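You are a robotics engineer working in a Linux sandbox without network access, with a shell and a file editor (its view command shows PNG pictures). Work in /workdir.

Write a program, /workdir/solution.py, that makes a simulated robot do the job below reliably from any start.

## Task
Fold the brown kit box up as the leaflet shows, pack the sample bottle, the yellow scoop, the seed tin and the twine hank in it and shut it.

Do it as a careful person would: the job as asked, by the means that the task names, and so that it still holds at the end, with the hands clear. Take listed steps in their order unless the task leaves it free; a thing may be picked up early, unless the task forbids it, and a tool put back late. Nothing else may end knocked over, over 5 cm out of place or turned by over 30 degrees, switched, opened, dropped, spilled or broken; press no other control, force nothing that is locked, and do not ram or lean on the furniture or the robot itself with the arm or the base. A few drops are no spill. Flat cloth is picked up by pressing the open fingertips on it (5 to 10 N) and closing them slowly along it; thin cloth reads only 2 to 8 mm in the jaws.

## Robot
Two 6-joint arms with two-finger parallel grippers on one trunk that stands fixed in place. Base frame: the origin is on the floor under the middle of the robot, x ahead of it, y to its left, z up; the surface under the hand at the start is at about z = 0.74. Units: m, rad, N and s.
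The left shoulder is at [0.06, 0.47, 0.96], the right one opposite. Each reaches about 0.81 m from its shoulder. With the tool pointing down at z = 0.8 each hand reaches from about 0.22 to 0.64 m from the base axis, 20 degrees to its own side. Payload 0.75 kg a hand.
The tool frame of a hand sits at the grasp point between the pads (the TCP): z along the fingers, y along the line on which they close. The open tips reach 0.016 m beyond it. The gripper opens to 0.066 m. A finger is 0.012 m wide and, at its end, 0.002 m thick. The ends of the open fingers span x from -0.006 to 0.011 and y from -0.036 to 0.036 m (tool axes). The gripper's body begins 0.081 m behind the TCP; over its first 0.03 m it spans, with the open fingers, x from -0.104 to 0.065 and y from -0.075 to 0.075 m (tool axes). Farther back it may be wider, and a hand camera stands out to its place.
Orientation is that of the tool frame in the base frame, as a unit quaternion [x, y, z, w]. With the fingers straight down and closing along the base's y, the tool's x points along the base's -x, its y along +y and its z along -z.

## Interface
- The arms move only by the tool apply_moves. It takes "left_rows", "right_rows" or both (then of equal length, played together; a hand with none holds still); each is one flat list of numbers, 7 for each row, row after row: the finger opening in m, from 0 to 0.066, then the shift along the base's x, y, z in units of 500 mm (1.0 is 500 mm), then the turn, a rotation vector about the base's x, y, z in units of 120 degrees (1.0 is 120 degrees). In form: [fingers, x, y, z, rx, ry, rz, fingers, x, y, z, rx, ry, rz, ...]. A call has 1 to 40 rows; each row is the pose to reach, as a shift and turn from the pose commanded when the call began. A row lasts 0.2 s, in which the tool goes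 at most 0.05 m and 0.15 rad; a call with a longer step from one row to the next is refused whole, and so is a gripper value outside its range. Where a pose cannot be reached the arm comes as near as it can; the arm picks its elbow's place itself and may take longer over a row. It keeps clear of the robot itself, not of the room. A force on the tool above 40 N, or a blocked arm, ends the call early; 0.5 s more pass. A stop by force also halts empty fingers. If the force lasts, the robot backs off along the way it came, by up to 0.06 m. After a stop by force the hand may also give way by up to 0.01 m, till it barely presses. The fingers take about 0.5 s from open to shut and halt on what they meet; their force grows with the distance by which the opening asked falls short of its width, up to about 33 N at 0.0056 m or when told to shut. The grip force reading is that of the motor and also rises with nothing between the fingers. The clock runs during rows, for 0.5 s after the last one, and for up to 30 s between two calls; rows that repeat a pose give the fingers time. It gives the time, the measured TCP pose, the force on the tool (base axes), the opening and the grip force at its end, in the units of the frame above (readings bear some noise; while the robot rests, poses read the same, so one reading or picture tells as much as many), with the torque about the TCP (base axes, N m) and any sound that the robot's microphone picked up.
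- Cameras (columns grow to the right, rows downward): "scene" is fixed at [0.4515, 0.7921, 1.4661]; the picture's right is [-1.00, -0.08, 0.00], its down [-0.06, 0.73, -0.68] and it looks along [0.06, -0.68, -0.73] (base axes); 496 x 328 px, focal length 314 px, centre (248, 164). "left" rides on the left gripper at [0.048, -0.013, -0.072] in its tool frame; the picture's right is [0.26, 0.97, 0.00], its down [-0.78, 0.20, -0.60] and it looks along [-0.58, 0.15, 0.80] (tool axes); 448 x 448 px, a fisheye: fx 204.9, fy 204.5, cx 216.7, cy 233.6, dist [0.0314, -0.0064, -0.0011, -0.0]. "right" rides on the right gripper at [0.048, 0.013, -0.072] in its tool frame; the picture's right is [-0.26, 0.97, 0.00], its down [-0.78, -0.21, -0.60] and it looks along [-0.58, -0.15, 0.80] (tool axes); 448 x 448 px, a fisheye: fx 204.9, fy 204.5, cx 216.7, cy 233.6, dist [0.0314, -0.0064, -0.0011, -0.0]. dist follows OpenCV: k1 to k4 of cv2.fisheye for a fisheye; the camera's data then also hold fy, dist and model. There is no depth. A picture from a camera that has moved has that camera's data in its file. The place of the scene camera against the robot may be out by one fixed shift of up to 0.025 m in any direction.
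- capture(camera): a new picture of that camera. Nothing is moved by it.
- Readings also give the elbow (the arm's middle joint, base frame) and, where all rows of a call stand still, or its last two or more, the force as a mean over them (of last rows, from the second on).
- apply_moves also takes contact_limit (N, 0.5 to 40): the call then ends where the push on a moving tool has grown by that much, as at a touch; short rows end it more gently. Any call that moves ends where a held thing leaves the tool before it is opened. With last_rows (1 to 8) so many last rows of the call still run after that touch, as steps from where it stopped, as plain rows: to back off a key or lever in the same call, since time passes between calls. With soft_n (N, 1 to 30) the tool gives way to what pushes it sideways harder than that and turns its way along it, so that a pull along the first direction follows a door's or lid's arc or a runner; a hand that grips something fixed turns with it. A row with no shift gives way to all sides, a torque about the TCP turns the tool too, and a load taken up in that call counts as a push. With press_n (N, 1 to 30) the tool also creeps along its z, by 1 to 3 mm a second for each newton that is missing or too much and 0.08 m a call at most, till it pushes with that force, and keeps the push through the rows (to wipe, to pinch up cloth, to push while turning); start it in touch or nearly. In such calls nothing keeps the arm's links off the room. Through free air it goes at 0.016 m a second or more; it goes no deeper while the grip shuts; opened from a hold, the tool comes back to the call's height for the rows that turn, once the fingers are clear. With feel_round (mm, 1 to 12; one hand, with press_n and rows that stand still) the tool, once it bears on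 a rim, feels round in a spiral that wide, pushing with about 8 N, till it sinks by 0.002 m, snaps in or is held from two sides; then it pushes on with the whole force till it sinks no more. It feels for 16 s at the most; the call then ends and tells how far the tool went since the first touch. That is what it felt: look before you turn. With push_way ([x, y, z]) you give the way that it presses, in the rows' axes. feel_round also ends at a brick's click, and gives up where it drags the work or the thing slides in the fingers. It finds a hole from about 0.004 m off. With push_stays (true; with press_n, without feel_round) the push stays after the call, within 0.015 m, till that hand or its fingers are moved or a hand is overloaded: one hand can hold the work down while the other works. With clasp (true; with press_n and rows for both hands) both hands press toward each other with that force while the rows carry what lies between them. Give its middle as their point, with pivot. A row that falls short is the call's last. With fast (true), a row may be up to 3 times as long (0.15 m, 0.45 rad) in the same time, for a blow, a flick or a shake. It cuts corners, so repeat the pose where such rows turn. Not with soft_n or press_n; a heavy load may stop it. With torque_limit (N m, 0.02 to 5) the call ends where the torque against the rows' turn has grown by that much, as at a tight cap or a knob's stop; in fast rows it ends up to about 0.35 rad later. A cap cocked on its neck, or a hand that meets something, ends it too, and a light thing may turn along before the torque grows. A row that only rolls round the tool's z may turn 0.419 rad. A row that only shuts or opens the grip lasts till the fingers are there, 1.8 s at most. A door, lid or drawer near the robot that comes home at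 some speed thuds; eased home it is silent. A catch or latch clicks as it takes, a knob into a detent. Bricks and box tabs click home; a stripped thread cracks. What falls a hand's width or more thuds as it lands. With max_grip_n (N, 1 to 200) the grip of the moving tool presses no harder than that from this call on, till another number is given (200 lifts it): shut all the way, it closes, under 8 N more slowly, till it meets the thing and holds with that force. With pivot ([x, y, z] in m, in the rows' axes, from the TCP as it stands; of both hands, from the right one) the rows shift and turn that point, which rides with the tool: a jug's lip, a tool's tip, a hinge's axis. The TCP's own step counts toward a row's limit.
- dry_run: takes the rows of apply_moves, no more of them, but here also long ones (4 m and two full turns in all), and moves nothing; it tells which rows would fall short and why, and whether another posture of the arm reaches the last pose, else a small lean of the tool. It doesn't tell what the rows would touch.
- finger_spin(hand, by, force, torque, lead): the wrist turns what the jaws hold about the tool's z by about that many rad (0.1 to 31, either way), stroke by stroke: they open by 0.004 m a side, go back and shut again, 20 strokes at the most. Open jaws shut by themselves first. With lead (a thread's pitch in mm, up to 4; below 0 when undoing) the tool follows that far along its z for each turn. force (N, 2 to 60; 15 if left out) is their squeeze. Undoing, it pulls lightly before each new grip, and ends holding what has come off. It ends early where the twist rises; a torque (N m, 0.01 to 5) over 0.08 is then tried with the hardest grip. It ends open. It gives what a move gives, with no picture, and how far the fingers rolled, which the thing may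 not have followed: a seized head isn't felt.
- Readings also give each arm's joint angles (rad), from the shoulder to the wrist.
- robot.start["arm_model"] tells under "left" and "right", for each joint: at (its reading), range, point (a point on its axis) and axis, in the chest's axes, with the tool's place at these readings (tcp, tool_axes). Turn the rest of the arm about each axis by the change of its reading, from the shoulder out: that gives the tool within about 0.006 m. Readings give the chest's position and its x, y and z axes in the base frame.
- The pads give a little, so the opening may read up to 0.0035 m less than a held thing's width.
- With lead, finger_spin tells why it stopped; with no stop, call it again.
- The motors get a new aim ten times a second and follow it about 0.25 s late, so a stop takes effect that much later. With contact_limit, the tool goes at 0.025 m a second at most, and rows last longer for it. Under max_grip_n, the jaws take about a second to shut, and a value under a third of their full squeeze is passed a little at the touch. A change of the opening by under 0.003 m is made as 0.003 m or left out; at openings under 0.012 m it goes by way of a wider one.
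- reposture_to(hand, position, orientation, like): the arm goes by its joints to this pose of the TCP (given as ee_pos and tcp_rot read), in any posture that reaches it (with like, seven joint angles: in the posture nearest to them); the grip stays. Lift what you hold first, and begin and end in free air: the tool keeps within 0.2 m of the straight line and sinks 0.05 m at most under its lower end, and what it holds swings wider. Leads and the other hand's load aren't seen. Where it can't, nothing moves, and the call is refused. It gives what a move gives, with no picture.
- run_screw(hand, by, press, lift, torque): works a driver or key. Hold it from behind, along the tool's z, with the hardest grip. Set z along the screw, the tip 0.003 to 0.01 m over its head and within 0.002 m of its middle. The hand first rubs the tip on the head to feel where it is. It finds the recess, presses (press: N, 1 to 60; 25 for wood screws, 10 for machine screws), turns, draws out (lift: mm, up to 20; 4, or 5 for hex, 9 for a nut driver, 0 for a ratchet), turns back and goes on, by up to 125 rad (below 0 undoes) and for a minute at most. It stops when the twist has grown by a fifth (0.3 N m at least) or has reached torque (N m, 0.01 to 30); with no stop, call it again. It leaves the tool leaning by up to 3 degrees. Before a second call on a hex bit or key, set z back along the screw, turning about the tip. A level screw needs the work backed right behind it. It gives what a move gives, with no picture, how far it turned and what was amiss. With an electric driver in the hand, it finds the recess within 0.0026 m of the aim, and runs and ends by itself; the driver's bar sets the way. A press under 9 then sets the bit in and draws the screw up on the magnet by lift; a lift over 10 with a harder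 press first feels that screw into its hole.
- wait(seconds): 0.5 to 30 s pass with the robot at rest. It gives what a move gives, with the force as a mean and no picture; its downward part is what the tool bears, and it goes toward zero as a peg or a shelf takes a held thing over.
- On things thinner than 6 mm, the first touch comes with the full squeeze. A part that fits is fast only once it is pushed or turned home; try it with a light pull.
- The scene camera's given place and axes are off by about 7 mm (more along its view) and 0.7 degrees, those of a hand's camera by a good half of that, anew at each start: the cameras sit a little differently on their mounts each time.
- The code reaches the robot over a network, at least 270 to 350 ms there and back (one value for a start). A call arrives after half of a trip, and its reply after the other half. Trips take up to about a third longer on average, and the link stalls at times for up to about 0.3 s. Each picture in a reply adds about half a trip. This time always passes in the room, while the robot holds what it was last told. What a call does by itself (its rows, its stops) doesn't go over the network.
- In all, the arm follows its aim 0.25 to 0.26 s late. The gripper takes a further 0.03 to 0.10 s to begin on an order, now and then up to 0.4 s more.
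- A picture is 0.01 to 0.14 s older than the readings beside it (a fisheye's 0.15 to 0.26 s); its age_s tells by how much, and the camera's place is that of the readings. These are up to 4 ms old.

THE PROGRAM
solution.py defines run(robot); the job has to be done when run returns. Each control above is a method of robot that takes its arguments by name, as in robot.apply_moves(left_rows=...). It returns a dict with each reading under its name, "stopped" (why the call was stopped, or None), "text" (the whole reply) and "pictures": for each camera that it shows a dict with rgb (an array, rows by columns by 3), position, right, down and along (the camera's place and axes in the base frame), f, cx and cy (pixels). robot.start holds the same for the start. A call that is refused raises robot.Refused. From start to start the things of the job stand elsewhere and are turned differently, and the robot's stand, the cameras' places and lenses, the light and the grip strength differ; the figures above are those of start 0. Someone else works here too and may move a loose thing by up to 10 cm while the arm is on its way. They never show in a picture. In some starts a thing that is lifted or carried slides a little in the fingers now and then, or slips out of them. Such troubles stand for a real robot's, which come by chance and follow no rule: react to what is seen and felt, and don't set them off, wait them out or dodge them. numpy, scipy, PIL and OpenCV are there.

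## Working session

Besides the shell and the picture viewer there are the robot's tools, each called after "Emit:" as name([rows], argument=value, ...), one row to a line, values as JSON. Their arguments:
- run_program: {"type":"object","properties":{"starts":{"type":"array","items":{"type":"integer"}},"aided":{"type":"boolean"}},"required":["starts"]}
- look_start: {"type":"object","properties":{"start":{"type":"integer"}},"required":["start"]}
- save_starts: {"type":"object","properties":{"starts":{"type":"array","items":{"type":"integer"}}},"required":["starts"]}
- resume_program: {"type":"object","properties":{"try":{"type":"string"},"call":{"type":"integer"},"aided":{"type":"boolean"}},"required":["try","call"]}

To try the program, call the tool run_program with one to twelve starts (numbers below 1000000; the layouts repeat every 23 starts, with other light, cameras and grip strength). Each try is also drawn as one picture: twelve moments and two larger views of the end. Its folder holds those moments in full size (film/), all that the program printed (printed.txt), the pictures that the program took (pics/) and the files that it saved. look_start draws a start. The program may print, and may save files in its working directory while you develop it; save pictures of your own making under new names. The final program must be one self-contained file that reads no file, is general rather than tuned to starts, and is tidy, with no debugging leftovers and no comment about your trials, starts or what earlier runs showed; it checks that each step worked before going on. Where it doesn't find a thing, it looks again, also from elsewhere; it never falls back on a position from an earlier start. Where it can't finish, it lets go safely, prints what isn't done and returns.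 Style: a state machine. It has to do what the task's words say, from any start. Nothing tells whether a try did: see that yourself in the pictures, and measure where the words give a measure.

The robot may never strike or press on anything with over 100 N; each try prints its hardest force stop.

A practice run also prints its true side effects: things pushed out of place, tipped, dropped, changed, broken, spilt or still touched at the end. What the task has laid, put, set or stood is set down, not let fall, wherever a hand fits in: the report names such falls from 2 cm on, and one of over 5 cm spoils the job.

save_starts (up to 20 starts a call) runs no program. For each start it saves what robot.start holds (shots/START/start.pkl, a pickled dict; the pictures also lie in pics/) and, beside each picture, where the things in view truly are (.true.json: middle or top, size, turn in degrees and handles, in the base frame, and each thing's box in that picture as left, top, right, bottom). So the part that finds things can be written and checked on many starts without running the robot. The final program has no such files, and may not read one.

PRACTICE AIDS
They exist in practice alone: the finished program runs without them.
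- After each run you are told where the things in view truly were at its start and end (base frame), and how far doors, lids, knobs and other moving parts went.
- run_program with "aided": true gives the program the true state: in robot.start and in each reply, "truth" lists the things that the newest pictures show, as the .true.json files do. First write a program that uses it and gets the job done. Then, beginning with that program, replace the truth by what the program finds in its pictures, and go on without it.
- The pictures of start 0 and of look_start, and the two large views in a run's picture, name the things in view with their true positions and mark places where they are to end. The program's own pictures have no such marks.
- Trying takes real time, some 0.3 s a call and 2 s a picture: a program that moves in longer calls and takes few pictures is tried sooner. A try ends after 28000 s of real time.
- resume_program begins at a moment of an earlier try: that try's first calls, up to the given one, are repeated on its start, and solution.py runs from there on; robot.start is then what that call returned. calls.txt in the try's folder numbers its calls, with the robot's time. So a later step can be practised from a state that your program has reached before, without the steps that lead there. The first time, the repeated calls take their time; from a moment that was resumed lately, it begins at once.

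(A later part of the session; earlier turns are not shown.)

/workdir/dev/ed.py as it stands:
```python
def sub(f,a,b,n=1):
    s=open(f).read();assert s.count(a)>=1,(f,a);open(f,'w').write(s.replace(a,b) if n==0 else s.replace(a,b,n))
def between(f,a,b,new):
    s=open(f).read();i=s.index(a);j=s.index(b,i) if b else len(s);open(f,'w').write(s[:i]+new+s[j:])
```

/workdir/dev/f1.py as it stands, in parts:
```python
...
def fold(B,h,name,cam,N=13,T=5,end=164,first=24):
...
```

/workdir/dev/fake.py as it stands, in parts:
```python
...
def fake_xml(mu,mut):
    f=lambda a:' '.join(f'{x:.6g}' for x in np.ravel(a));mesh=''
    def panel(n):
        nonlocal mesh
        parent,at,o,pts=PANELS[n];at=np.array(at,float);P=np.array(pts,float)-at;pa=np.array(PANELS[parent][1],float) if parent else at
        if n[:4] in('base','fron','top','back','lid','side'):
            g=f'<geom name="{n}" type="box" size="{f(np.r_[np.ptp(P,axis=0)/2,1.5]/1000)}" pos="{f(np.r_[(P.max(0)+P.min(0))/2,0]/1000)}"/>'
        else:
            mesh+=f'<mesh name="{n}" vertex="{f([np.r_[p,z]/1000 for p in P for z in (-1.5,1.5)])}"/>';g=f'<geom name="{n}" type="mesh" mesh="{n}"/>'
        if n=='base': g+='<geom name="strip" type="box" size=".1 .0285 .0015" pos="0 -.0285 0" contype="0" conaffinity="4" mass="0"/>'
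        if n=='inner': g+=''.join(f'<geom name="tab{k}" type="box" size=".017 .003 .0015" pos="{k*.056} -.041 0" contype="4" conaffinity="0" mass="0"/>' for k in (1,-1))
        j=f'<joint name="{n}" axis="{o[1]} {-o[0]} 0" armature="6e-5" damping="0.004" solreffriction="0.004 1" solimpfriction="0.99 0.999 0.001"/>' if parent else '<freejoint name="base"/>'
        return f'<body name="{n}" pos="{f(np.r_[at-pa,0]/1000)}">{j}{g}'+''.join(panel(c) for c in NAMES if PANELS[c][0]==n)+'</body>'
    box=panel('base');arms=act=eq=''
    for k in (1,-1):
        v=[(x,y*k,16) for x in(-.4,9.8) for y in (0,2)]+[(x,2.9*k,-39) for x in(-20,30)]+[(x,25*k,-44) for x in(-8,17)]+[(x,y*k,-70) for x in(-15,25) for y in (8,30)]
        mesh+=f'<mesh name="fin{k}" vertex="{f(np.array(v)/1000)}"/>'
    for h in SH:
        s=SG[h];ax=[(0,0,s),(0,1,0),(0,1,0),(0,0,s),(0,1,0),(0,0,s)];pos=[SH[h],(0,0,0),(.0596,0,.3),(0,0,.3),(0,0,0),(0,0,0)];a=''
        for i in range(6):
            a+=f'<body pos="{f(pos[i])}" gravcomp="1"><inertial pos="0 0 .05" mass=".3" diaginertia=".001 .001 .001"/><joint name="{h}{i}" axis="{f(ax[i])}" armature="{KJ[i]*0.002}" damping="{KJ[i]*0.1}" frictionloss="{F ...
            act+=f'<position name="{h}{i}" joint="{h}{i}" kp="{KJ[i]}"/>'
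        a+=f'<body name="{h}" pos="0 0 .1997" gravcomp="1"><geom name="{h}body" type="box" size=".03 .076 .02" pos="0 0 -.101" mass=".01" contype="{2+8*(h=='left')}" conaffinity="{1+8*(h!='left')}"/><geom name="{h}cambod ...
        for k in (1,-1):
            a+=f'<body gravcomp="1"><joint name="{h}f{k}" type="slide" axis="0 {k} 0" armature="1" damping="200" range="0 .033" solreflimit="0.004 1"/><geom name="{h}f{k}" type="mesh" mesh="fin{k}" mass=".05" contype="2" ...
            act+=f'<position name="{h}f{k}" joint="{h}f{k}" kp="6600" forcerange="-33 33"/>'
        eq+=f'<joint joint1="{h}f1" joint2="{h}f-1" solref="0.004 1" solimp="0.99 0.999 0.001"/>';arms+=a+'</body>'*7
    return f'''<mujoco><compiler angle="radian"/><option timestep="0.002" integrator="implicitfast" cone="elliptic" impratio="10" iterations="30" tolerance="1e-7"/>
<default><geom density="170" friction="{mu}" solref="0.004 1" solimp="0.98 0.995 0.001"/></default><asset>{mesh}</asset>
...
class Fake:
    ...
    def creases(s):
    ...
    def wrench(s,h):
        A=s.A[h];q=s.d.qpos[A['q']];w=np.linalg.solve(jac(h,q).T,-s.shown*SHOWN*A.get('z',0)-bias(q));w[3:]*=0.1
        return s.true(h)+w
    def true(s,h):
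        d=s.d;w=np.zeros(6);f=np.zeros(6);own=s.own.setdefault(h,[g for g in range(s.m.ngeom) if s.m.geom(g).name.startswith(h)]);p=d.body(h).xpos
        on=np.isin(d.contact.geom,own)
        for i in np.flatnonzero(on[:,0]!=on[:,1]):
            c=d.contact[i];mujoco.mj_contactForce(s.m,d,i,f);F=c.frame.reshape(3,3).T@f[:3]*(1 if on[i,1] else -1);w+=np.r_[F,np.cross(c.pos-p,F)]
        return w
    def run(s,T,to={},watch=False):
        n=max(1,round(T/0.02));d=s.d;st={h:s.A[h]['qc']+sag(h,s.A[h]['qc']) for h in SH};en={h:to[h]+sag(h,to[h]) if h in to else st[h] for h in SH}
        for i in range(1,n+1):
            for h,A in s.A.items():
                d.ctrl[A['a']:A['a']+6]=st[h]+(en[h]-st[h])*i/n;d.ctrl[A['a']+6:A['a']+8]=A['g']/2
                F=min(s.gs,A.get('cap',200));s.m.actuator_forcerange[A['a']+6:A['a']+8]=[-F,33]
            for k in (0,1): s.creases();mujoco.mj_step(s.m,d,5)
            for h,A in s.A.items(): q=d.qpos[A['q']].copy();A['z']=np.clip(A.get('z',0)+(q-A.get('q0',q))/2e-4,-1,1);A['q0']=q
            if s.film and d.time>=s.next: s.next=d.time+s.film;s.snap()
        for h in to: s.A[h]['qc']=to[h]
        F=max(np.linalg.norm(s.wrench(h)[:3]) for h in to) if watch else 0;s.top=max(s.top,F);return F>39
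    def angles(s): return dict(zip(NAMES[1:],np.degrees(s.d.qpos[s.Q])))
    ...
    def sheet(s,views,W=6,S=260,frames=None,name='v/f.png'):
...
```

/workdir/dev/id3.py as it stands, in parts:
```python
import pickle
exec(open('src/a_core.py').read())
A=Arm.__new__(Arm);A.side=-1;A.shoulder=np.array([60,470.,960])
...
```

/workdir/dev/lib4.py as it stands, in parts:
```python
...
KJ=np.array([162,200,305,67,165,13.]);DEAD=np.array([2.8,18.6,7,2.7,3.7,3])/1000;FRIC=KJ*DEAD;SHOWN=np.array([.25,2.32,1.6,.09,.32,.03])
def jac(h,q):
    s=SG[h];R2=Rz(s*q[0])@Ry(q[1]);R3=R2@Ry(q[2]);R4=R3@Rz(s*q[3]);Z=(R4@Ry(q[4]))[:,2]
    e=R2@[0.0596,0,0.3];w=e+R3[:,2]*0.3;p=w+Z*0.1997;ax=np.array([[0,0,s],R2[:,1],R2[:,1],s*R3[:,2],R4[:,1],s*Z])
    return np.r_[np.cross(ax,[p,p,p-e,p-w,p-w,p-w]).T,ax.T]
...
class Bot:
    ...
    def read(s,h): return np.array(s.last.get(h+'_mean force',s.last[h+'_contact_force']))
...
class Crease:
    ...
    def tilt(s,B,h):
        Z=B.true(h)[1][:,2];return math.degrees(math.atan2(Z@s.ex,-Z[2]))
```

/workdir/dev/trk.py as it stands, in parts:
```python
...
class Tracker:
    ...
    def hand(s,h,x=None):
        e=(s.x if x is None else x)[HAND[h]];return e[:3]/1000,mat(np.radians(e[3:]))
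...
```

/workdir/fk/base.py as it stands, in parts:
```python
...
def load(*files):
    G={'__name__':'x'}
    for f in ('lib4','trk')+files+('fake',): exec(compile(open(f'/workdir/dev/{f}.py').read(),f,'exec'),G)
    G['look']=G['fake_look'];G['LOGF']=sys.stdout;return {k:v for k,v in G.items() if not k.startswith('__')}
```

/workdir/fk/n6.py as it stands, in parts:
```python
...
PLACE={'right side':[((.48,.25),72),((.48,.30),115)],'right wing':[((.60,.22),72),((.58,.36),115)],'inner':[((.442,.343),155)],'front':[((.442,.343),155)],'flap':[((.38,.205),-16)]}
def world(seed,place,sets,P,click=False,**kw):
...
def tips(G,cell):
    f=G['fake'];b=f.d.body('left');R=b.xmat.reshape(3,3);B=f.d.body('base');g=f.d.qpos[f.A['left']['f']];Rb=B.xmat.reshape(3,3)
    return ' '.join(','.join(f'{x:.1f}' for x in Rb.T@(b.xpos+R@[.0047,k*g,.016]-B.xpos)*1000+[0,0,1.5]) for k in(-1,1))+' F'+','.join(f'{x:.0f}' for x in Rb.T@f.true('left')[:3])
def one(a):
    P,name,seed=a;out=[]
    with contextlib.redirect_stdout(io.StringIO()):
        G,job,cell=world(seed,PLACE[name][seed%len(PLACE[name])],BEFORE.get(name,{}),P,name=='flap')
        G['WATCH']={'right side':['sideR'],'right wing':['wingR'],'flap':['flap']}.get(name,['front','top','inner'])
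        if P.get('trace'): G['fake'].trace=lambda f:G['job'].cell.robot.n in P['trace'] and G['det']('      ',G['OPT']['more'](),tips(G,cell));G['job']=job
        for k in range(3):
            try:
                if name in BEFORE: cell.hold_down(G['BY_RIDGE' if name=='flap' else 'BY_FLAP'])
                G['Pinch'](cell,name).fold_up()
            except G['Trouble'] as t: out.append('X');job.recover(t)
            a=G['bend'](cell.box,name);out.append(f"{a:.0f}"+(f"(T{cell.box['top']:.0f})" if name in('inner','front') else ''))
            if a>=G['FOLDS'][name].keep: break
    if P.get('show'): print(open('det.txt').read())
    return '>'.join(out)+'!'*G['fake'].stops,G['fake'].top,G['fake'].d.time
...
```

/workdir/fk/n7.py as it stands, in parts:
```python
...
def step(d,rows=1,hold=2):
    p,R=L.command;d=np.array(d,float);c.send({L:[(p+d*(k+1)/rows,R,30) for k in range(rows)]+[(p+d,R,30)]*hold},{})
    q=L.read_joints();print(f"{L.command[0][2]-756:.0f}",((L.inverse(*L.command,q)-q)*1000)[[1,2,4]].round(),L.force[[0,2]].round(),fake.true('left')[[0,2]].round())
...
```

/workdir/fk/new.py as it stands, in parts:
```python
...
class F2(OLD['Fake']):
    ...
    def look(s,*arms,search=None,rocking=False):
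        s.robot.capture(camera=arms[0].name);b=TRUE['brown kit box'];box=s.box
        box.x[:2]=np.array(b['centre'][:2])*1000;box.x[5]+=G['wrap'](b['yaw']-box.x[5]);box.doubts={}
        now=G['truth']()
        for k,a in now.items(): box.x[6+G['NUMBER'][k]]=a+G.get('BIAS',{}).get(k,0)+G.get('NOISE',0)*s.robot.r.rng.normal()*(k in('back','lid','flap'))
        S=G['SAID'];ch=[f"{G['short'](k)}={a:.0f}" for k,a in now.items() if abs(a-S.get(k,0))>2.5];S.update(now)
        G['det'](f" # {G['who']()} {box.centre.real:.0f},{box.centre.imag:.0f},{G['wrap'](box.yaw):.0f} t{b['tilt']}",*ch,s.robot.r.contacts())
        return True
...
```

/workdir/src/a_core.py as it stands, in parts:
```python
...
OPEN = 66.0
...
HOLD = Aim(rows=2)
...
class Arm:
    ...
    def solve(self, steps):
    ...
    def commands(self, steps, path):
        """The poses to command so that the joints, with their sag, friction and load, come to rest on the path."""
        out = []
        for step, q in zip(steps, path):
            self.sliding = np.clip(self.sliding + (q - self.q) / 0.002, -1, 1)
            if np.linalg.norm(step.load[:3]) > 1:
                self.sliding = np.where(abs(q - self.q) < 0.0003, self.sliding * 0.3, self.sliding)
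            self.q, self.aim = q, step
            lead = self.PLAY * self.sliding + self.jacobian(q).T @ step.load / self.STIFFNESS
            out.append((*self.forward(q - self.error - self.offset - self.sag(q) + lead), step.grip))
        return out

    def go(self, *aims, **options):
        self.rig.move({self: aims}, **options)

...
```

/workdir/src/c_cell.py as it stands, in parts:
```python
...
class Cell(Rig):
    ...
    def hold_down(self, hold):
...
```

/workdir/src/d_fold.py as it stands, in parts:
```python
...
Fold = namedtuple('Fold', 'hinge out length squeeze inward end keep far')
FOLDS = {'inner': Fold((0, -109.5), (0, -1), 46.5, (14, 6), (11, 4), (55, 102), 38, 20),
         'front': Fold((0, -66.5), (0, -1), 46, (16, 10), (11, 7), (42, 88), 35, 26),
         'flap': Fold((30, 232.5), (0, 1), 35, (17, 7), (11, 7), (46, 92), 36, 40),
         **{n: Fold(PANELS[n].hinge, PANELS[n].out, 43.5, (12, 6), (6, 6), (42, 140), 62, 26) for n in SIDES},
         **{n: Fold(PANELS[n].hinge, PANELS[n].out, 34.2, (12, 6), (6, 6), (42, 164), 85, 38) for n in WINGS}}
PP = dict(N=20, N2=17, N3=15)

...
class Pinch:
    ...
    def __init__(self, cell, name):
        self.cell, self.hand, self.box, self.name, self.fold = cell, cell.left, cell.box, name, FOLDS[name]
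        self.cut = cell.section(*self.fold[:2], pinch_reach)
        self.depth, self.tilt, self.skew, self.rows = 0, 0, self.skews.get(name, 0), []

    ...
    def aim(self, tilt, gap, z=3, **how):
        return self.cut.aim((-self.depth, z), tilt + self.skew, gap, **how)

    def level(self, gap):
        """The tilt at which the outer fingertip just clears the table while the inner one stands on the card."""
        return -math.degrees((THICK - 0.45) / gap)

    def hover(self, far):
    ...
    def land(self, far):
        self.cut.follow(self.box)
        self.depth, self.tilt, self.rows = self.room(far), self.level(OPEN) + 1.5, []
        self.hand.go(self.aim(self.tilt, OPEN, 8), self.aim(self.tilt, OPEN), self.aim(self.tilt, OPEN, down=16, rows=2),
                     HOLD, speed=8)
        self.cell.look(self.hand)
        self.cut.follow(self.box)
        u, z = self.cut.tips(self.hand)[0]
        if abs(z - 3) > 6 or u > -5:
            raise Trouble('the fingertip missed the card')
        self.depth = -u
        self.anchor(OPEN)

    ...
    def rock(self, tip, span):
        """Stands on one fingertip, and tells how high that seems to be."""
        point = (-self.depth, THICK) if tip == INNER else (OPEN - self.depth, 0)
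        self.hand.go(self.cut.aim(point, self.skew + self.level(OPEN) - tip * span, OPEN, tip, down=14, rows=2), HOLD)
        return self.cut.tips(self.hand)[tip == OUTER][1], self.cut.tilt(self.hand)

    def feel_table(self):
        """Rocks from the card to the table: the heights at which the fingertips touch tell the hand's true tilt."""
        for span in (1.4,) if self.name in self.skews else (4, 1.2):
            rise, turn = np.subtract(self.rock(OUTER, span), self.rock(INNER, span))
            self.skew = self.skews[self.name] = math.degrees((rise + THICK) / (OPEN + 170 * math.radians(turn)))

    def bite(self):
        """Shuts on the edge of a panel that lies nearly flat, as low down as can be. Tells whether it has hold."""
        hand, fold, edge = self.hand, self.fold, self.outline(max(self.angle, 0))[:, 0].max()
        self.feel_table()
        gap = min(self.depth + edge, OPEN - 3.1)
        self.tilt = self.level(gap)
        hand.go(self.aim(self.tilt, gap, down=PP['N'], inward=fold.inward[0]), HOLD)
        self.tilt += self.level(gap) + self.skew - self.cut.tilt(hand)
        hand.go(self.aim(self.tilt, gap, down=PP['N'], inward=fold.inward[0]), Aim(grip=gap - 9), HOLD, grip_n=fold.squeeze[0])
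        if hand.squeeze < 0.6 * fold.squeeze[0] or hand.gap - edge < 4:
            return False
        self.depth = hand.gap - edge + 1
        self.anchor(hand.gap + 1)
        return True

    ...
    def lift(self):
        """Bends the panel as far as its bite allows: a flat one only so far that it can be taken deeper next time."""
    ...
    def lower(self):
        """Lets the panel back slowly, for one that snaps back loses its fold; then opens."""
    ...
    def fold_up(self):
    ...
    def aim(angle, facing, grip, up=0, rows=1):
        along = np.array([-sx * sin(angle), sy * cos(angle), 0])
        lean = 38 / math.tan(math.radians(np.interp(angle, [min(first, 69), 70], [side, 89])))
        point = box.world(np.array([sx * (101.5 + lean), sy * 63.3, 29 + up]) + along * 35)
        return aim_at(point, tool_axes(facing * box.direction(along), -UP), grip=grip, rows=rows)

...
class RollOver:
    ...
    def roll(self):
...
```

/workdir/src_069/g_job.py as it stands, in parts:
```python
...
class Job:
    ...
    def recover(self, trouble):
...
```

```bash
cd /workdir; python fk/n6.py "study([dict(show=1,trace=(9,26))],'right side',[0])" > /tmp/o; (sed -n '8,13p' /tmp/o; grep -B10 'c26 roll' /tmp/o) | cut -c1-130 | sed 's/^ *//'
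```

```text
c7 rock l 83,1,7 148,2,-0.4 e1 F25/18 g65.7/66/0 s0 
c8 rock l 81,2,1.8 147,1,3.7 e0 F19/9 g66.0/66/0 s0 base-Lf-1:15
s0 base-Lf-1:12 83.2,2.4,3.0 149.1,3.7,2.8 F1,-1,12
s0 base-Lf-1:4 83.2,2.3,3.0 149.0,3.6,0.2 F-2,20,60
! stopped in row 2: the force on the tool passed its limit
c9 rock l 82,2,1.8 148,2,-0.4 e0 F13/1 g66.0/66/0 s0 
c24 bite l 81,2,1.6 144,2,0.2 e1 F25/21 g62.5/63/0 s0 base-Lf-1:17 sideR-Lf1:1
c25 bite l 82,2,1.6 143,2,0.1 e1 F27/22 g61.4/54/12 s0 base-Lf-1:18 sideR-Lf1:15
s1 base-Lf-1:19 sideR-Lf1:15 83.6,2.6,2.9 144.9,3.2,1.5 F6,-1,18
s4 base-Lf-1:19 sideR-Lf1:15 83.8,2.6,2.9 144.8,3.2,3.4 F6,-1,18
s6 base-Lf-1:20 sideR-Lf1:15 83.9,2.6,3.0 144.7,3.2,5.3 F6,-1,18
s8 base-Lf-1:21 sideR-Lf1:15 84.1,2.6,3.0 144.5,3.2,7.2 F6,0,19
s11 base-Lf-1:20 sideR-Lf1:15 84.3,2.6,3.1 144.2,3.2,9.1 F6,-1,18
s13 base-Lf-1:25 sideR-Lf1:16 84.5,2.6,3.1 143.8,3.2,10.9 F6,-0,24
s15 base-Lf-1:18 sideR-Lf1:16 84.6,2.6,3.2 143.3,3.2,12.8 F6,-0,17
s17 base-Lf-1:14 sideR-Lf1:15 86.8,2.7,3.4 142.9,3.2,14.4 F7,-1,14
c26 roll_up l 86,2,2.7 134,2,13 e2 F21/20 g49.4/51/0 s4 base-Lf-1:17
```

```bash
cd /workdir; python - <<'E'
import sys;sys.path.insert(0,'dev')
from ed import *
sub('dev/fake.py',"        F=max(np.linalg.norm(s.wrench(h)[:3]) for h in to) if watch else 0;s.top","        F=np.median(Fs) if watch else 0;s.top")
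sub('dev/fake.py',"            if s.film and d.time>=s.next","            if watch and i in(n,n-2,n-4): Fs.append(max(np.linalg.norm(s.wrench(h)[:3]) for h in to))\n            if s.film and d.time>=s.next")
sub('dev/fake.py',"n=max(1,round(T/0.02));d=s.d;","n=max(1,round(T/0.02));d=s.d;Fs=[];")
sub('src/d_fold.py',"OPEN, tip, down=14, rows=2), HOLD)","OPEN, tip, down=14, rows=3), HOLD)")
sub('src/a_core.py',"""            self.sliding = np.clip(self.sliding + (q - self.q) / 0.002, -1, 1)
            if np.linalg.norm(step.load[:3]) > 1:
                self.sliding = np.where(abs(q - self.q) < 0.0003, self.sliding * 0.3, self.sliding)
""","""            if np.linalg.norm(step.load[:3]) > 1:
                self.sliding = np.clip((q - self.q) / PP['w'] + [0, PP['b'] * (step.load[2] < -12), 0, 0, 0, 0], -1, 1)
            else:
                self.sliding = np.clip(self.sliding + (q - self.q) / 0.002, -1, 1)
""")
sub('src/d_fold.py',"PP = dict(N=20, N2=17, N3=15)","PP = dict(N=20, N2=17, N3=15, w=0.0006, b=0.3)")
sub('fk/n6.py',"                G['Pinch'](cell,name).fold_up()\n","""                p=G['Pinch'](cell,name)
                if P.get('first'):
                    p.hover(p.fold.far);p.land(p.fold.far);ok=p.bite();p.lift();p.lower();cell.look(cell.left);out.append(f"{p.angle:.0f}"+'?'*(not ok));break
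                p.fold_up()
""")
sub('fk/n6.py',"out.append('X');job.recover(t)","\n                out.append('X')\n                if P.get('first'): break\n                job.recover(t)")
E
time python fk/n6.py "study([dict(first=1,**k) for k in ({},dict(b=0),dict(w=.0002),dict(w=.002),dict(squeeze=(10,6)),dict(squeeze=(10,6),inward=(8,6)),dict(N2=20),dict(N2=20,N=22))],'right side',range(12))"
```

```text
right side 12 14 14 14 10 14 14 15 12 13 9 14 F30 t22 {'first': 1}
right side 12 14 14 14 10 14 14 15 12 13 9 14 F30 t22 {'first': 1, 'b': 0}
right side 12 14 14 14 10 14 14 15 12 13 9 14 F30 t22 {'first': 1, 'w': 0.0002}
right side 12 15 14 14 10 14 11 15 12 13 8 14 F30 t22 {'first': 1, 'w': 0.002}
right side 15 16 14 15 14 15 15 16 15 14 15 13 F30 t22 {'first': 1, 'squeeze': (10, 6)}
right side 15 16 15 15 14 15 15 16 14 14 16 14 F31 t22 {'first': 1, 'squeeze': (10, 6), 'inward': (8, 6)}
right side 12 15 14 14 12 14 14 15 14 13 10 14 F30 t22 {'first': 1, 'N2': 20}
right side 13 15 14 14 13 15 14 15 14 14 11 14 F31 t22 {'first': 1, 'N2': 20, 'N': 22}
real	0m56.331s
user	1m50.882s
sys	0m0.180s
```

```bash
cd /workdir; sed -i "s/43.5, (12, 6), (6, 6)/43.5, (10.5, 6), (7, 6)/; s/34.2, (12, 6), (6, 6)/34.2, (11, 6), (7, 6)/; s/N=20, N2=17/N=21, N2=18/" src/d_fold.py; python fk/n6.py "[study([dict(first=1,**k) for k in K],n,range(8)) for n,K in (('right wing',[{}]),('inner',[{},dict(squeeze=(11,6)),dict(squeeze=(11,6),inward=(14,4))]),('flap',[{},dict(squeeze=(13,6)),dict(squeeze=(13,6),inward=(14,7))]),('front',[{},dict(squeeze=(13,10))]))]";python fk/n6.py "study([dict(show=1,first=1)],'front',[0])" | sed -n '11,30p' | cut -c1-150 | sed 's/^ *//'
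```

```text
right wing 10 15 14 14 7 14 14 15 F33 t22 {'first': 1}
inner 0 14 2 2 0 0 9 12 F30 t34 {'first': 1}
inner 1 17 2 1 0 0 11 10 F29 t34 {'first': 1, 'squeeze': (11, 6)}
inner 1 14 2 2 0 0 11 10 F30 t34 {'first': 1, 'squeeze': (11, 6), 'inward': (14, 4)}
flap 3 11 3 2 2 3 8 9 F29 t32 {'first': 1}
flap 3 10 3 2 2 2 6 11 F29 t32 {'first': 1, 'squeeze': (13, 6)}
flap 3 11 3 2 2 3 7 11 F29 t32 {'first': 1, 'squeeze': (13, 6), 'inward': (14, 7)}
front X!! 18 20 X!! X!! X!! X!! X!! F47 t30 {'first': 1}
front X!! X!! 20 X!! X!! X!! X!! X!! F49 t30 {'first': 1, 'squeeze': (13, 10)}
c11 hover l -1,-59,11 -1,-125,11 e6 F18/-5 g66.0/66/0 f0 t10 i65 inner-Lf1:4 
c12 land l 2,-58,1.9 1,-124,1.4 e5 F17/17 g66.0/66/0 f1 t10 i64 base-Lf-1:16 inner-Lf1:3 
# land 442,343,155 t0 T=10 I=64 base-Lf-1:16 inner-Lf1:3 flap-Rf1:10 flap-Rf-1:10
c14 rock l 2,-59,7 2,-125,-0.1 e1 F26/21 g65.7/66/0 f1 t8 i58 inner-Lf1:2 
c15 rock l 2,-58,2.0 2,-124,3.8 e0 F19/12 g66.0/66/0 f5 t9 i61 base-Lf-1:20 inner-Lf1:2 
c16 rock l 2,-59,2.5 2,-125,-0.0 e1 F27/22 g65.9/66/0 f2 t9 i61 inner-Lf1:2 
c17 rock l 2,-59,1.9 2,-125,1.8 e1 F17/10 g66.0/66/0 f3 t9 i61 base-Lf-1:17 inner-Lf1:2 
c18 bite l 2,-58,1.9 1,-117,0.5 e0 F27/24 g58.2/58/0 f2 t12 i70 base-Lf-1:19 inner-Lf1:4 
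c19 bite l 2,-60,1.9 1,-114,0.3 e1 F44/27 g53.9/49/15 f6 t13 i66 base-Lf-1:21 inner-Lf1:42 
! stopped in row 1: the force on the tool passed its limit
! stopped in row 2: the force on the tool passed its limit
c21 press_again r -16,246,6 14,246,6 e0 F8/-7 g30.0/30/0 f7 t12 i66 front-Lf-1:2 inner-Lf1:3
c21 roll_up l 2,-64,2.4 1,-114,2.2 e0 F7/-6 g50.1/50/2 f7 t12 i66 front-Lf-1:2 inner-Lf1:3
```

```bash
cd /workdir; python fk/n6.py "study([dict(show=1,first=1,trace=(20,))],'inner',[0])" | sed -n '17,30p' | cut -c1-150 | sed 's/^ *//'; python fk/n6.py "study([dict(show=1,first=1,trace=(19,))],'flap',[0])" | grep -B12 -m1 roll_up | cut -c1-150 | sed 's/^ *//; s/[a-zLR]*-[a-z][a-zLR0-9-]*:[0-9]* //g'
```

```text
c17 rock l 1,-92,1.8 1,-158,1.7 e0 F18/10 g66.0/66/0 f-0 t0 i-0 front-Lf-1:17 
c18 bite l 1,-91,1.7 1,-155,0.4 e1 F27/23 g63.1/63/1 f-0 t0 i-0 front-Lf-1:19 inner-Lf1:5 
c19 bite l 1,-92,1.6 1,-154,0.3 e0 F28/25 g61.8/54/14 f-0 t0 i-0 front-Lf-1:21 inner-Lf1:20 
f-0 t1 i1 front-Lf-1:22 inner-Lf1:19  1.3,-94.2,2.8 1.8,-155.7,1.5 F0,-11,21
f-0 t2 i2 front-Lf-1:22 inner-Lf1:19  1.3,-94.4,2.8 1.8,-155.7,3.6 F0,-11,21
f-0 t4 i3 front-Lf-1:22 inner-Lf1:20  1.3,-94.6,2.9 1.8,-155.5,5.7 F0,-11,21
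f0 t5 i4 front-Lf-1:22 inner-Lf1:20  1.3,-94.8,3.0 1.8,-155.3,7.7 F0,-11,21
f0 t6 i5 front-Lf-1:20 inner-Lf1:20  1.3,-95.1,3.0 1.8,-155.0,9.7 F-1,-11,20
f0 t8 i7 front-Lf-1:22 inner-Lf1:20  1.3,-95.3,3.1 1.8,-154.5,11.7 F-0,-11,22
f0 t9 i8 front-Lf-1:22 inner-Lf1:20  1.3,-95.6,3.2 1.8,-154.0,13.7 F0,-11,22
f0 t10 i9 front-Lf-1:21 inner-Lf1:21  1.3,-95.9,3.2 1.8,-153.4,15.6 F0,-11,22
c20 roll_up l 0,-93,3.0 -1,-150,17 e2 F26/12 g58.0/54/14 f-0 t10 i9 front-Lf-1:17 inner-Lf1:21 
c21 roll_up l -1,-90,3.3 -1,-124,32 e9 F22/20 g45.1/47/0 f-0 t0 i-0 front-Lf-1:16 
c22 lower l -1,-90,8 -1,-156,7 e0 F15/3 g66.0/66/0 f-0 t1 i-0 
c12 land l 28,204,1.9 28,270,1.1 e2 F23/22 g66.0/66/0 f0 lid-Lf-1:17
# land 380,205,-16 t0 top-Rf1:20 lid-Lf-1:17
c14 rock l 28,205,7 28,270,-0.1 e1 F27/22 g65.7/66/0 f0 
c15 rock l 28,204,2.1 28,270,3.9 e0 F18/12 g66.0/66/0 f0 lid-Lf-1:19
c16 rock l 28,204,2.5 28,270,-0.0 e1 F28/22 g65.8/66/0 f0 
c17 rock l 28,204,2.0 28,270,1.9 e0 F16/10 g66.0/66/0 f0 lid-Lf-1:17
c18 bite l 28,203,1.9 28,266,0.5 e1 F27/22 g62.8/63/0 f0 lid-Lf-1:18 flap-Lf1:4
f0 lid-Lf-1:17 flap-Lf1:5 28.2,204.7,2.8 27.1,267.5,0.5 F-1,10,18
f0 lid-Lf-1:19 flap-Lf1:22 28.1,205.0,2.8 27.2,267.2,0.5 F1,12,19
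f0 lid-Lf-1:20 flap-Lf1:22 28.1,205.2,2.8 27.2,267.2,0.4 F1,12,20
f0 lid-Lf-1:21 flap-Lf1:22 28.0,205.5,2.7 27.3,267.2,0.4 F1,12,21
c19 bite l 28,204,1.9 28,265,0.4 e1 F30/26 g61.1/54/17 f0 lid-Lf-1:22 flap-Lf1:23
c20 roll_up l 28,205,2.8 28,253,11 e5 F18/8 g49.3/51/0 f3 lid-Lf-1:17
```

```bash
cd /workdir; python - <<'E'
import sys;sys.path.insert(0,'dev')
from ed import *
sub('dev/fake.py','impratio="10"','impratio="80"')
f='src/d_fold.py'
sub(f,"""        self.feel_table()
        gap = min(self.depth + edge, OPEN - 3.1)
        self.tilt = self.level(gap)
        hand.go(self.aim(self.tilt, gap, down=PP['N'], inward=fold.inward[0]), HOLD)
        self.tilt += self.level(gap) + self.skew - self.cut.tilt(hand)
""","""        gap = min(self.depth + edge, OPEN - 3.1)
        if self.name != 'front':
            self.feel_table()
            hand.go(self.aim(self.level(gap), gap, down=PP['N'], inward=fold.inward[0], rows=2), HOLD)
            self.tilt = 2 * self.level(gap) + self.skew - self.cut.tilt(hand)
""")
sub(f,"self.level(OPEN) + 1.5, []","PP['ft'] if self.name == 'front' else self.level(OPEN) + 1.2, []")
sub(f,"PP = dict(","PP = dict(ft=2, ")
E
python fk/n6.py "[study([dict(first=1,**k) for k in K],n,range(8)) for n,K in (('right side',[{}]),('right wing',[{}]),('inner',[{},dict(squeeze=(11,6)),dict(squeeze=(11,6),inward=(14,4))]),('flap',[{},dict(squeeze=(13,6)),dict(squeeze=(13,6),inward=(14,7))]),('front',[{},dict(ft=5),dict(squeeze=(11,10))]))]"
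```

```text
right side 17 17 16 17 17 17 16 17 F32 t22 {'first': 1}
right wing 17 18 17 17 18 18 17 18 F32 t22 {'first': 1}
inner 18 21 16 20 17 16 16 18 F31 t34 {'first': 1}
inner 18 23 17 18 19 19 19 19 F31 t34 {'first': 1, 'squeeze': (11, 6)}
inner 19 25 19 20 20 19 19 21 F31 t34 {'first': 1, 'squeeze': (11, 6), 'inward': (14, 4)}
flap 17 17 16 15 18 16 16 18 F29 t33 {'first': 1}
flap 18 19 18 18 19 18 18 20 F29 t33 {'first': 1, 'squeeze': (13, 6)}
flap 20 19 19 17 19 18 18 20 F30 t33 {'first': 1, 'squeeze': (13, 6), 'inward': (14, 7)}
front X!! X!! X!! X!! X!! X!! X!! X!! F58 t22 {'first': 1}
front X!! 12 13 12 X!! 13? 12 13 F36 t26 {'first': 1, 'ft': 5}
front X!! X!! X!! X!! X!! X!! X!! X!! F52 t23 {'first': 1, 'squeeze': (11, 10)}
```

```bash
cd /workdir; sed -i "s/46.5, (14, 6), (11, 4)/46.5, (12, 6), (12, 4)/; s/35, (17, 7), (11, 7)/35, (14, 7), (13, 7)/" src/d_fold.py; python fk/n6.py "study([dict(show=1,first=1,trace=(14,))],'front',[0])" | sed -n '12,22p' | cut -c1-150 | sed 's/^ *//';python fk/n6.py "study([dict(show=1,first=1,ft=5,trace=())],'front',[1])" | sed -n '12,19p' | cut -c1-150 | sed 's/^ *//'
```

```text
c12 land l 2,-58,2.2 1,-124,4.8 e5 F18/17 g66.0/66/0 f1 t10 i66 base-Lf-1:17 inner-Lf1:3 
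# land 442,343,155 t0 T=10 I=66 base-Lf-1:16 inner-Lf1:3 flap-Rf1:10 flap-Rf-1:11
f1 t13 i73 base-Lf-1:18 inner-Lf1:5  2.0,-60.1,3.0 2.5,-118.5,4.4 F-1,-11,20
f3 t14 i71 base-Lf-1:18 inner-Lf1:45  2.0,-60.3,3.0 2.3,-117.0,4.3 F-4,-38,20
! stopped in row 2: the force on the tool passed its limit
! stopped in row 1: the force on the tool passed its limit
c15 press_again r -16,247,6 14,247,6 e0 F8/-6 g30.0/30/0 f5 t11 i68 front-Lf-1:2 inner-Lf1:3
c15 bite l 2,-65,2.7 1,-115,4.6 e0 F5/-5 g50.1/50/2 f5 t11 i68 front-Lf-1:2 inner-Lf1:3

c12 land l 1,-59,2.9 1,-125,9 e6 F19/18 g66.0/66/0 f0 t11 i71 base-Lf-1:17 inner-Lf1:4 
# land 442,343,155 t0 T=11 I=70 base-Lf-1:16 inner-Lf1:4 flap-Rf1:10 flap-Rf-1:11
c14 bite l 1,-59,2.9 1,-117,8 e0 F32/16 g57.6/49/16 f1 t14 i77 base-Lf-1:20 inner-Lf1:29 
c15 roll_up l 1,-64,3.1 1,-114,21 e2 F33/31 g53.1/49/15 f17 t16 i75 base-Lf-1:20 inner-Lf1:23 
c16 roll_up l 2,-68,3.8 2,-107,33 e2 F18/15 g48.4/45/11 f31 t16 i77 base-Lf-1:5 front-Lf-1:7 inner-Lf1:6 
c17 lower l 2,-69,9 2,-134,6 e0 F13/3 g65.7/66/0 f12 t6 i51 
# one 442,343,155 t0 F=12 T=6 I=51 flap-Rf1:11 flap-Rf-1:10
```

```bash
cd /workdir; python - <<'E'
import sys;sys.path.insert(0,'dev')
from ed import *
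sub('dev/fake.py',"        return s.true(h)+w\n","        return A.get('ext',0)+w\n")
sub('dev/fake.py',"            for k in (0,1): s.creases();mujoco.mj_step(s.m,d,5)\n","""            v0=d.qvel.copy();q0=d.qpos.copy();fr=np.zeros(s.m.nv)
            for k in (0,1): s.creases();mujoco.mj_step(s.m,d,5);e=slice(d.ne,d.ne+d.nf);fr[d.efc_id[e]]+=d.efc_force[e]/2
            if i>n-5:
                for h,A in s.A.items():
                    V=slice(A['q'].start-1,A['q'].stop-1);q=(d.qpos[A['q']]+q0[A['q']])/2
                    t=KJ*(d.ctrl[A['a']:A['a']+6]-q-0.1*(d.qpos[A['q']]-q0[A['q']])/0.02)+fr[V];A['sum']=t+A['sum']*(i>n-4) if 'sum' in A else t
                    if i==n: A['ext']=np.linalg.solve(jac(h,q).T,-A['sum']/min(n,5))
""")
sub('dev/fake.py',"            if watch and i in(n,n-2,n-4): Fs.append(max(np.linalg.norm(s.wrench(h)[:3]) for h in to))\n","")
sub('dev/fake.py',"F=np.median(Fs) if watch else 0","F=max(np.linalg.norm(s.wrench(h)[:3]) for h in to) if watch else 0")
E
python fk/n6.py "[study([dict(first=1,**k) for k in K],n,range(8)) for n,K in (('front',[{},dict(ft=0),dict(squeeze=(11,10)),dict(squeeze=(11,10),inward=(13,7)),dict(squeeze=(11,10),ft=0),dict(squeeze=(11,10),ft=-2),dict(squeeze=(11,10),end=(88,88))]),)]"
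```

```text
front 17? 16 17? 16 X!! 15? 15? 15 F35 t27 {'first': 1}
front 19 17 18 17 18 16? 16? 17 F32 t28 {'first': 1, 'ft': 0}
front 18 X!! 18 18 18 17 17 18 F35 t27 {'first': 1, 'squeeze': (11, 10)}
front 19 18 19 18 18 17 18 19 F34 t28 {'first': 1, 'squeeze': (11, 10), 'inward': (13, 7)}
front 19 18 18 19 18 X!! 18 16 F33 t27 {'first': 1, 'squeeze': (11, 10), 'ft': 0}
front 20 18 19 19 19 17 19 20 F31 t28 {'first': 1, 'squeeze': (11, 10), 'ft': -2}
front X!! X!! X!! 25 X!! X!! 23 24 F42 t28 {'first': 1, 'squeeze': (11, 10), 'end': (88, 88)}
```

```bash
cd /workdir; python - <<'E'
import sys;sys.path.insert(0,'dev')
from ed import *
f='src/d_fold.py'
sub(f,"PP['ft'] if self.name == 'front' else self.level(OPEN) + 1.2, []","self.level(OPEN) + 1.2, []")
sub(f,"ft=2, ","")
sub(f,"46, (16, 10), (11, 7)","46, (11, 9), (11, 7)")
sub(f,"hand.gap - edge < 4","hand.gap - edge < 1")
sub(f,"self.skews.get(name, 0), []","self.skews.get(name.replace('front', 'inner'), 0), []")
E
python fk/n6.py "[study([{}],n,range(8)) for n in PLACE]"
```

```text
right side 77 76 77 76 76 76 76 77 F32 t39 {}
right wing 90 91 92 92 92 92 93 94 F33 t39 {}
inner 40(T40) 50(T0) 40(T40) 48(T23) 42(T42) 39(T39) 40(T40) 43(T43) F31 t49 {}
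front 45(T5) 44(T5) 46(T5) 44(T5) 47(T5) 43(T5) 45(T5) 46(T5) F32 t42 {}
flap 41 42 43 39 44 38 40 43 F30 t46 {}
```

```bash
cd /workdir; cat > fk/n9.py <<'E'
# the roll-over from pre-creased states under random conditions
from n6 import *
CASES=[(42,0),(0,50),(23,25),(6,50),(38,6),(3,56)]
def one(a):
    P,seed=a;out=[];r=np.random.default_rng(seed+99);T,I=P.get('TI') or CASES[seed%6]
    with contextlib.redirect_stdout(io.StringIO()):
        lo=P.get('side',80);sets=dict(sideR=r.uniform(lo,lo+6),sideL=r.uniform(lo,lo+6),fearR=P.get('ear',86)+r.uniform(-2,2),fearL=P.get('ear',86)+r.uniform(-2,2),front=r.uniform(41,47),top=T,inner=I)
        G,job,cell=world(seed,PLACE['inner'][0],sets,P,film=P.get('film',0));f=G['fake'];G['WATCH']=['front','top','inner','fearR','sideR'];box=cell.box
        if P.get('trace'): f.trace=lambda f:cell.robot.n in P['trace'] and G['det']('      ',G['OPT']['more'](),tips(G,cell))
        try:
            cell.hold_down(G['BY_FLAP']);c0=box.centre;G['RollOver'](cell).roll()
            if not f.clicked and box['front']>76: out.append('r');G['press_ridge'](cell)
        except G['Trouble'] as t: out.append('X')
    if P.get('show'): print(open('det.txt').read())
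    if P.get('film'): f.sheet([((0,-55,35),0,0,130)],8,190,[x for x in f.frames if P['t'][0]<float(x[0])<P['t'][1]])
    a=f.angles();return f'{T}/{I}:'+''.join(out)+('ok' if f.clicked else f"F{a['front']:.0f}T{a['top']:.0f}I{a['inner']:.0f}")+'!'*f.stops,f.top,f.d.time,f.clicked
def study(sets,seeds=range(12)):
    with Pool(2) as pool:
        for P in sets:
            r=pool.map(one,[(P,s) for s in seeds],1)
            print(sum(x[3] for x in r),' '.join(f'[{s}]'+x[0] for s,x in zip(seeds,r) if not x[0].endswith(':ok')),f'F{np.mean([x[1] for x in r]):.0f} t{np.mean([x[2] for x in r]):.0f}',P,flush=True)
if __name__=='__main__': exec(sys.argv[1])
E
time python fk/n9.py "study([{}],range(24))"
```

```text
3 [0]42/0:rok [1]0/50:F47T9I69 [2]23/25:F46T27I66!! [3]6/50:F46T11I66 [4]38/6:F46T38I59!! [5]3/56:F47T16I69 [6]42/0:ok!! [7]0/50:F47T7I66 [8]23/25:F46T27I66!! [9]6/50:F46T12I68 [10]38/6:F47T47I35 [11]3/56:F46T13I69 [12]42/0:XF89T38I93!! [13]0/50:F46T1I69 [14]23/25:F47T23I60 [15]6/50:F46T9I66 [16]38/6:rok [17]3/56:F47T12I67 [18]42/0:XF40T92I11!! [19]0/50:F46T23I71!! [20]23/25:F46T36I61!! [21]6/50:F46T9I65 [22]38/6:F46T39I58!! [23]3/56:F46T13I67 F40 t45 {}
real	0m38.223s
user	1m14.064s
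sys	0m0.277s
```

```bash
cd /workdir; python fk/n9.py "study([dict(show=1,film=0.8,t=(21,34))],[1])" | sed -n '11,22p' | cut -c1-190 | sed 's/^ *//'
```

```text
c11 sweep l -0,-45,24 -0,-111,24 e0 F6/5 g66.0/66/0 f47 t-0 i50 s85 f85 
c12 sweep l -1,-3,37 -1,-69,37 e1 F17/-5 g66.0/66/0 f87 t0 i50 s85 f89 front-Lf1:3 top-Lf1:3 
c13 trim l -1,-3,37 -1,-69,37 e1 F17/-5 g66.0/66/0 f87 t0 i50 s85 f89 front-Lf1:3 top-Lf1:3 
c14 sweep l -2,-37,98 -2,-70,41 e3 F10/5 g66.0/66/0 f83 t0 i50 s85 f89 front-Lf1:7 
c15 trim l -2,-37,97 -2,-70,41 e3 F11/5 g66.0/66/0 f83 t0 i50 s85 f89 front-Lf1:7 
c16 sweep l -2,-50,70 -2,-69,37 e2 F10/6 g38.4/38/1 f87 t1 i54 s85 f89 front-Lf1:6 inner-Lf-1:1 
c17 sweep l 0,-30,46 0,-67,35 e2 F16/3 g38.0/39/0 f90 t10 i92 s85 f91 front-fearR:2 front-fearL:2 front-Lf1:1 inner-Lf-1:7 
c18 trim l 0,-30,46 0,-67,35 e2 F15/2 g38.0/39/0 f90 t10 i92 s85 f91 front-fearR:1 inner-Lf-1:7 
c19 sweep l 0,-38,27 0,-67,27 e2 F12/10 g29.7/29/2 f90 t11 i123 s85 f90 front-fearL:1 front-Lf1:2 top-fearL:8 inner-fearL:12 inner-Lf-1:9 
c20 trim l 0,-38,27 0,-67,27 e2 F12/10 g29.7/29/2 f90 t11 i123 s85 f90 front-fearL:2 front-Lf1:1 top-fearL:6 inner-fearL:11 inner-Lf-1:9 
c21 sweep l -0,-48,22 -0,-67,23 e6 F18/16 g19.2/0/30 f90 t24 i130 s86 f90 front-fearR:5 front-fearL:7 front-Lf1:26 top-fearR:21 top-fearL:58 inner-fearR:33 inner-fearL:74 inner-Lf-1:26 
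c22 squeeze_home l -1,-38,2.9 -1,-69,3.9 e2 F15/13 g31.1/27/14 f87 t16 i117 s86 f89 base-Lf-1:9 front-Lf1:12 top-Lf1:3 inner-fearL:1 inner-Lf-1:13 
```

View /workdir/v/f.png

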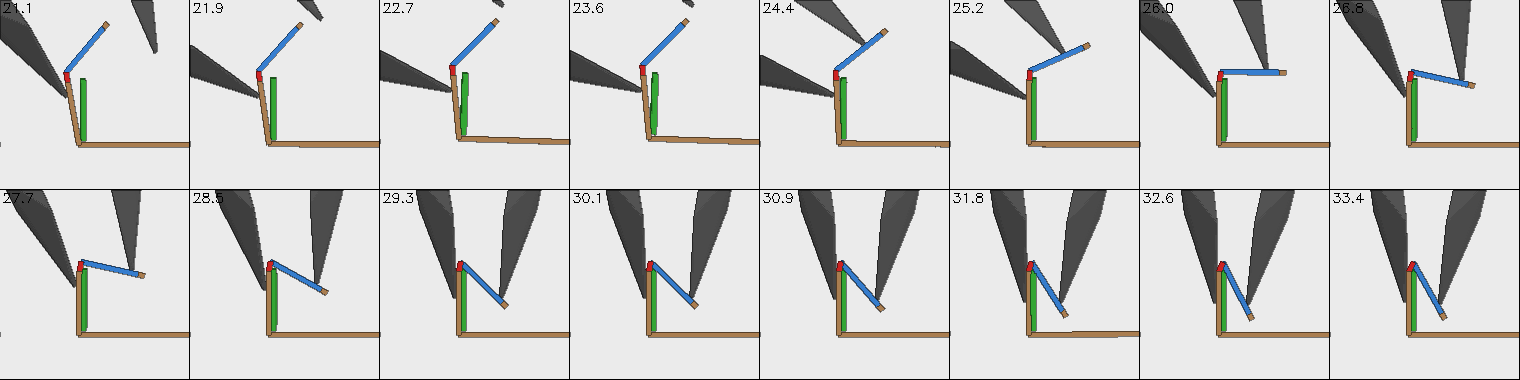

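```bash
cd /workdir; sed -i "s/r.uniform(lo,lo+6),sideL=r.uniform(lo,lo+6)/r.uniform(lo,lo+2),sideL=r.uniform(lo,lo+2)/" fk/n9.py; python fk/n9.py "study([dict(side=88),dict(side=85),dict(side=83)],range(12))"; grep -h '^press_flat' runs/069_start[0-8]/out.txt | awk '{print $8,$9}' | tr '\n' ';'; grep -h -B9 '^press_flat' runs/069_start5/det.txt | cut -c1-100 | sed 's/^ *//' | head -9
```

```text
4 [0]42/0:rok [1]0/50:F47T19I80!! [2]23/25:rok [3]6/50:F46T31I77!! [4]38/6:F47T46I34 [5]3/56:F46T23I78!! [7]0/50:F47T9I76 [9]6/50:F47T19I78!! [10]38/6:F46T46I34 [11]3/56:F46T27I78 F41 t50 {'side': 88}
3 [0]42/0:rok [1]0/50:F47T20I73!! [2]23/25:F46T38I58 [3]6/50:F46T33I73!! [4]38/6:F47T46I34 [5]3/56:F46T24I72!! [7]0/50:F47T8I72 [8]23/25:ok!! [9]6/50:F45T14I74!! [10]38/6:F46T47I34 [11]3/56:F46T30I73 F40 t50 {'side': 85}
2 [0]42/0:rok [1]0/50:F47T10I70 [2]23/25:F46T35I65 [3]6/50:F46T15I70 [4]38/6:F47T38I49 [5]3/56:F47T16I69 [6]42/0:ok!! [7]0/50:F47T6I67 [8]23/25:F46T32I65!! [9]6/50:F46T12I68 [10]38/6:F46T47I35 [11]3/56:F46T14I69 F37 t46 {'side': 83}
ls=79(+4) ;ls=85 lfe=-8;rs=80 ;rs=86 rfe=-10;ls=84 lfe=-5;rs=84 rfe=-8;ls=82 lfe=-3;rs=86 rbe=-12;ls=85 lfe=-7;ls=82(-40) lfe=-3(+10);rs=80 lfe=0;rs=85 rfe=-8;ls=84 lfe=-8;rs=83 rfe=-4;ls=83 lfe=-5;rs=82 ; ;ls=78 ;ls=83 ;rs=80 ;rs=84 rfe=-5; ;ls=79 ; ;rs=83 rfe=-5;c62 press_flat l -50,1,1 -74,1,26 e6 F13/13 g34.1/35/0
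c63 press_flat l -31,-0,7 -67,-0,17 e6 F13/11 g37.2/37/4
c64 press_flat l -28,-1,5 -65,-1,15 e7 F28/26 g38.5/37/6
! stopped in row 4 (left hand): the force on the tool passed its limit at 40 N (the readings
c65 press_flat l -27,-1,4 -67,-1,15 e0 F5/5 g40.8/41/1
c66 press_flat l -42,2,2 -68,1,28 e8 F14/8 g36.7/37/0
c67 lower l -50,3,11 -115,2,7 e2 F8/-8 g65.8/66/0
c68 leave l -13,6,136 -79,5,136 e7 F8/-8 g65.8/66/0
#15 leave  365,201,-114 d-11,-4,0 t0 ls=84 lfe=-8 lbe=-8 1.6s
```

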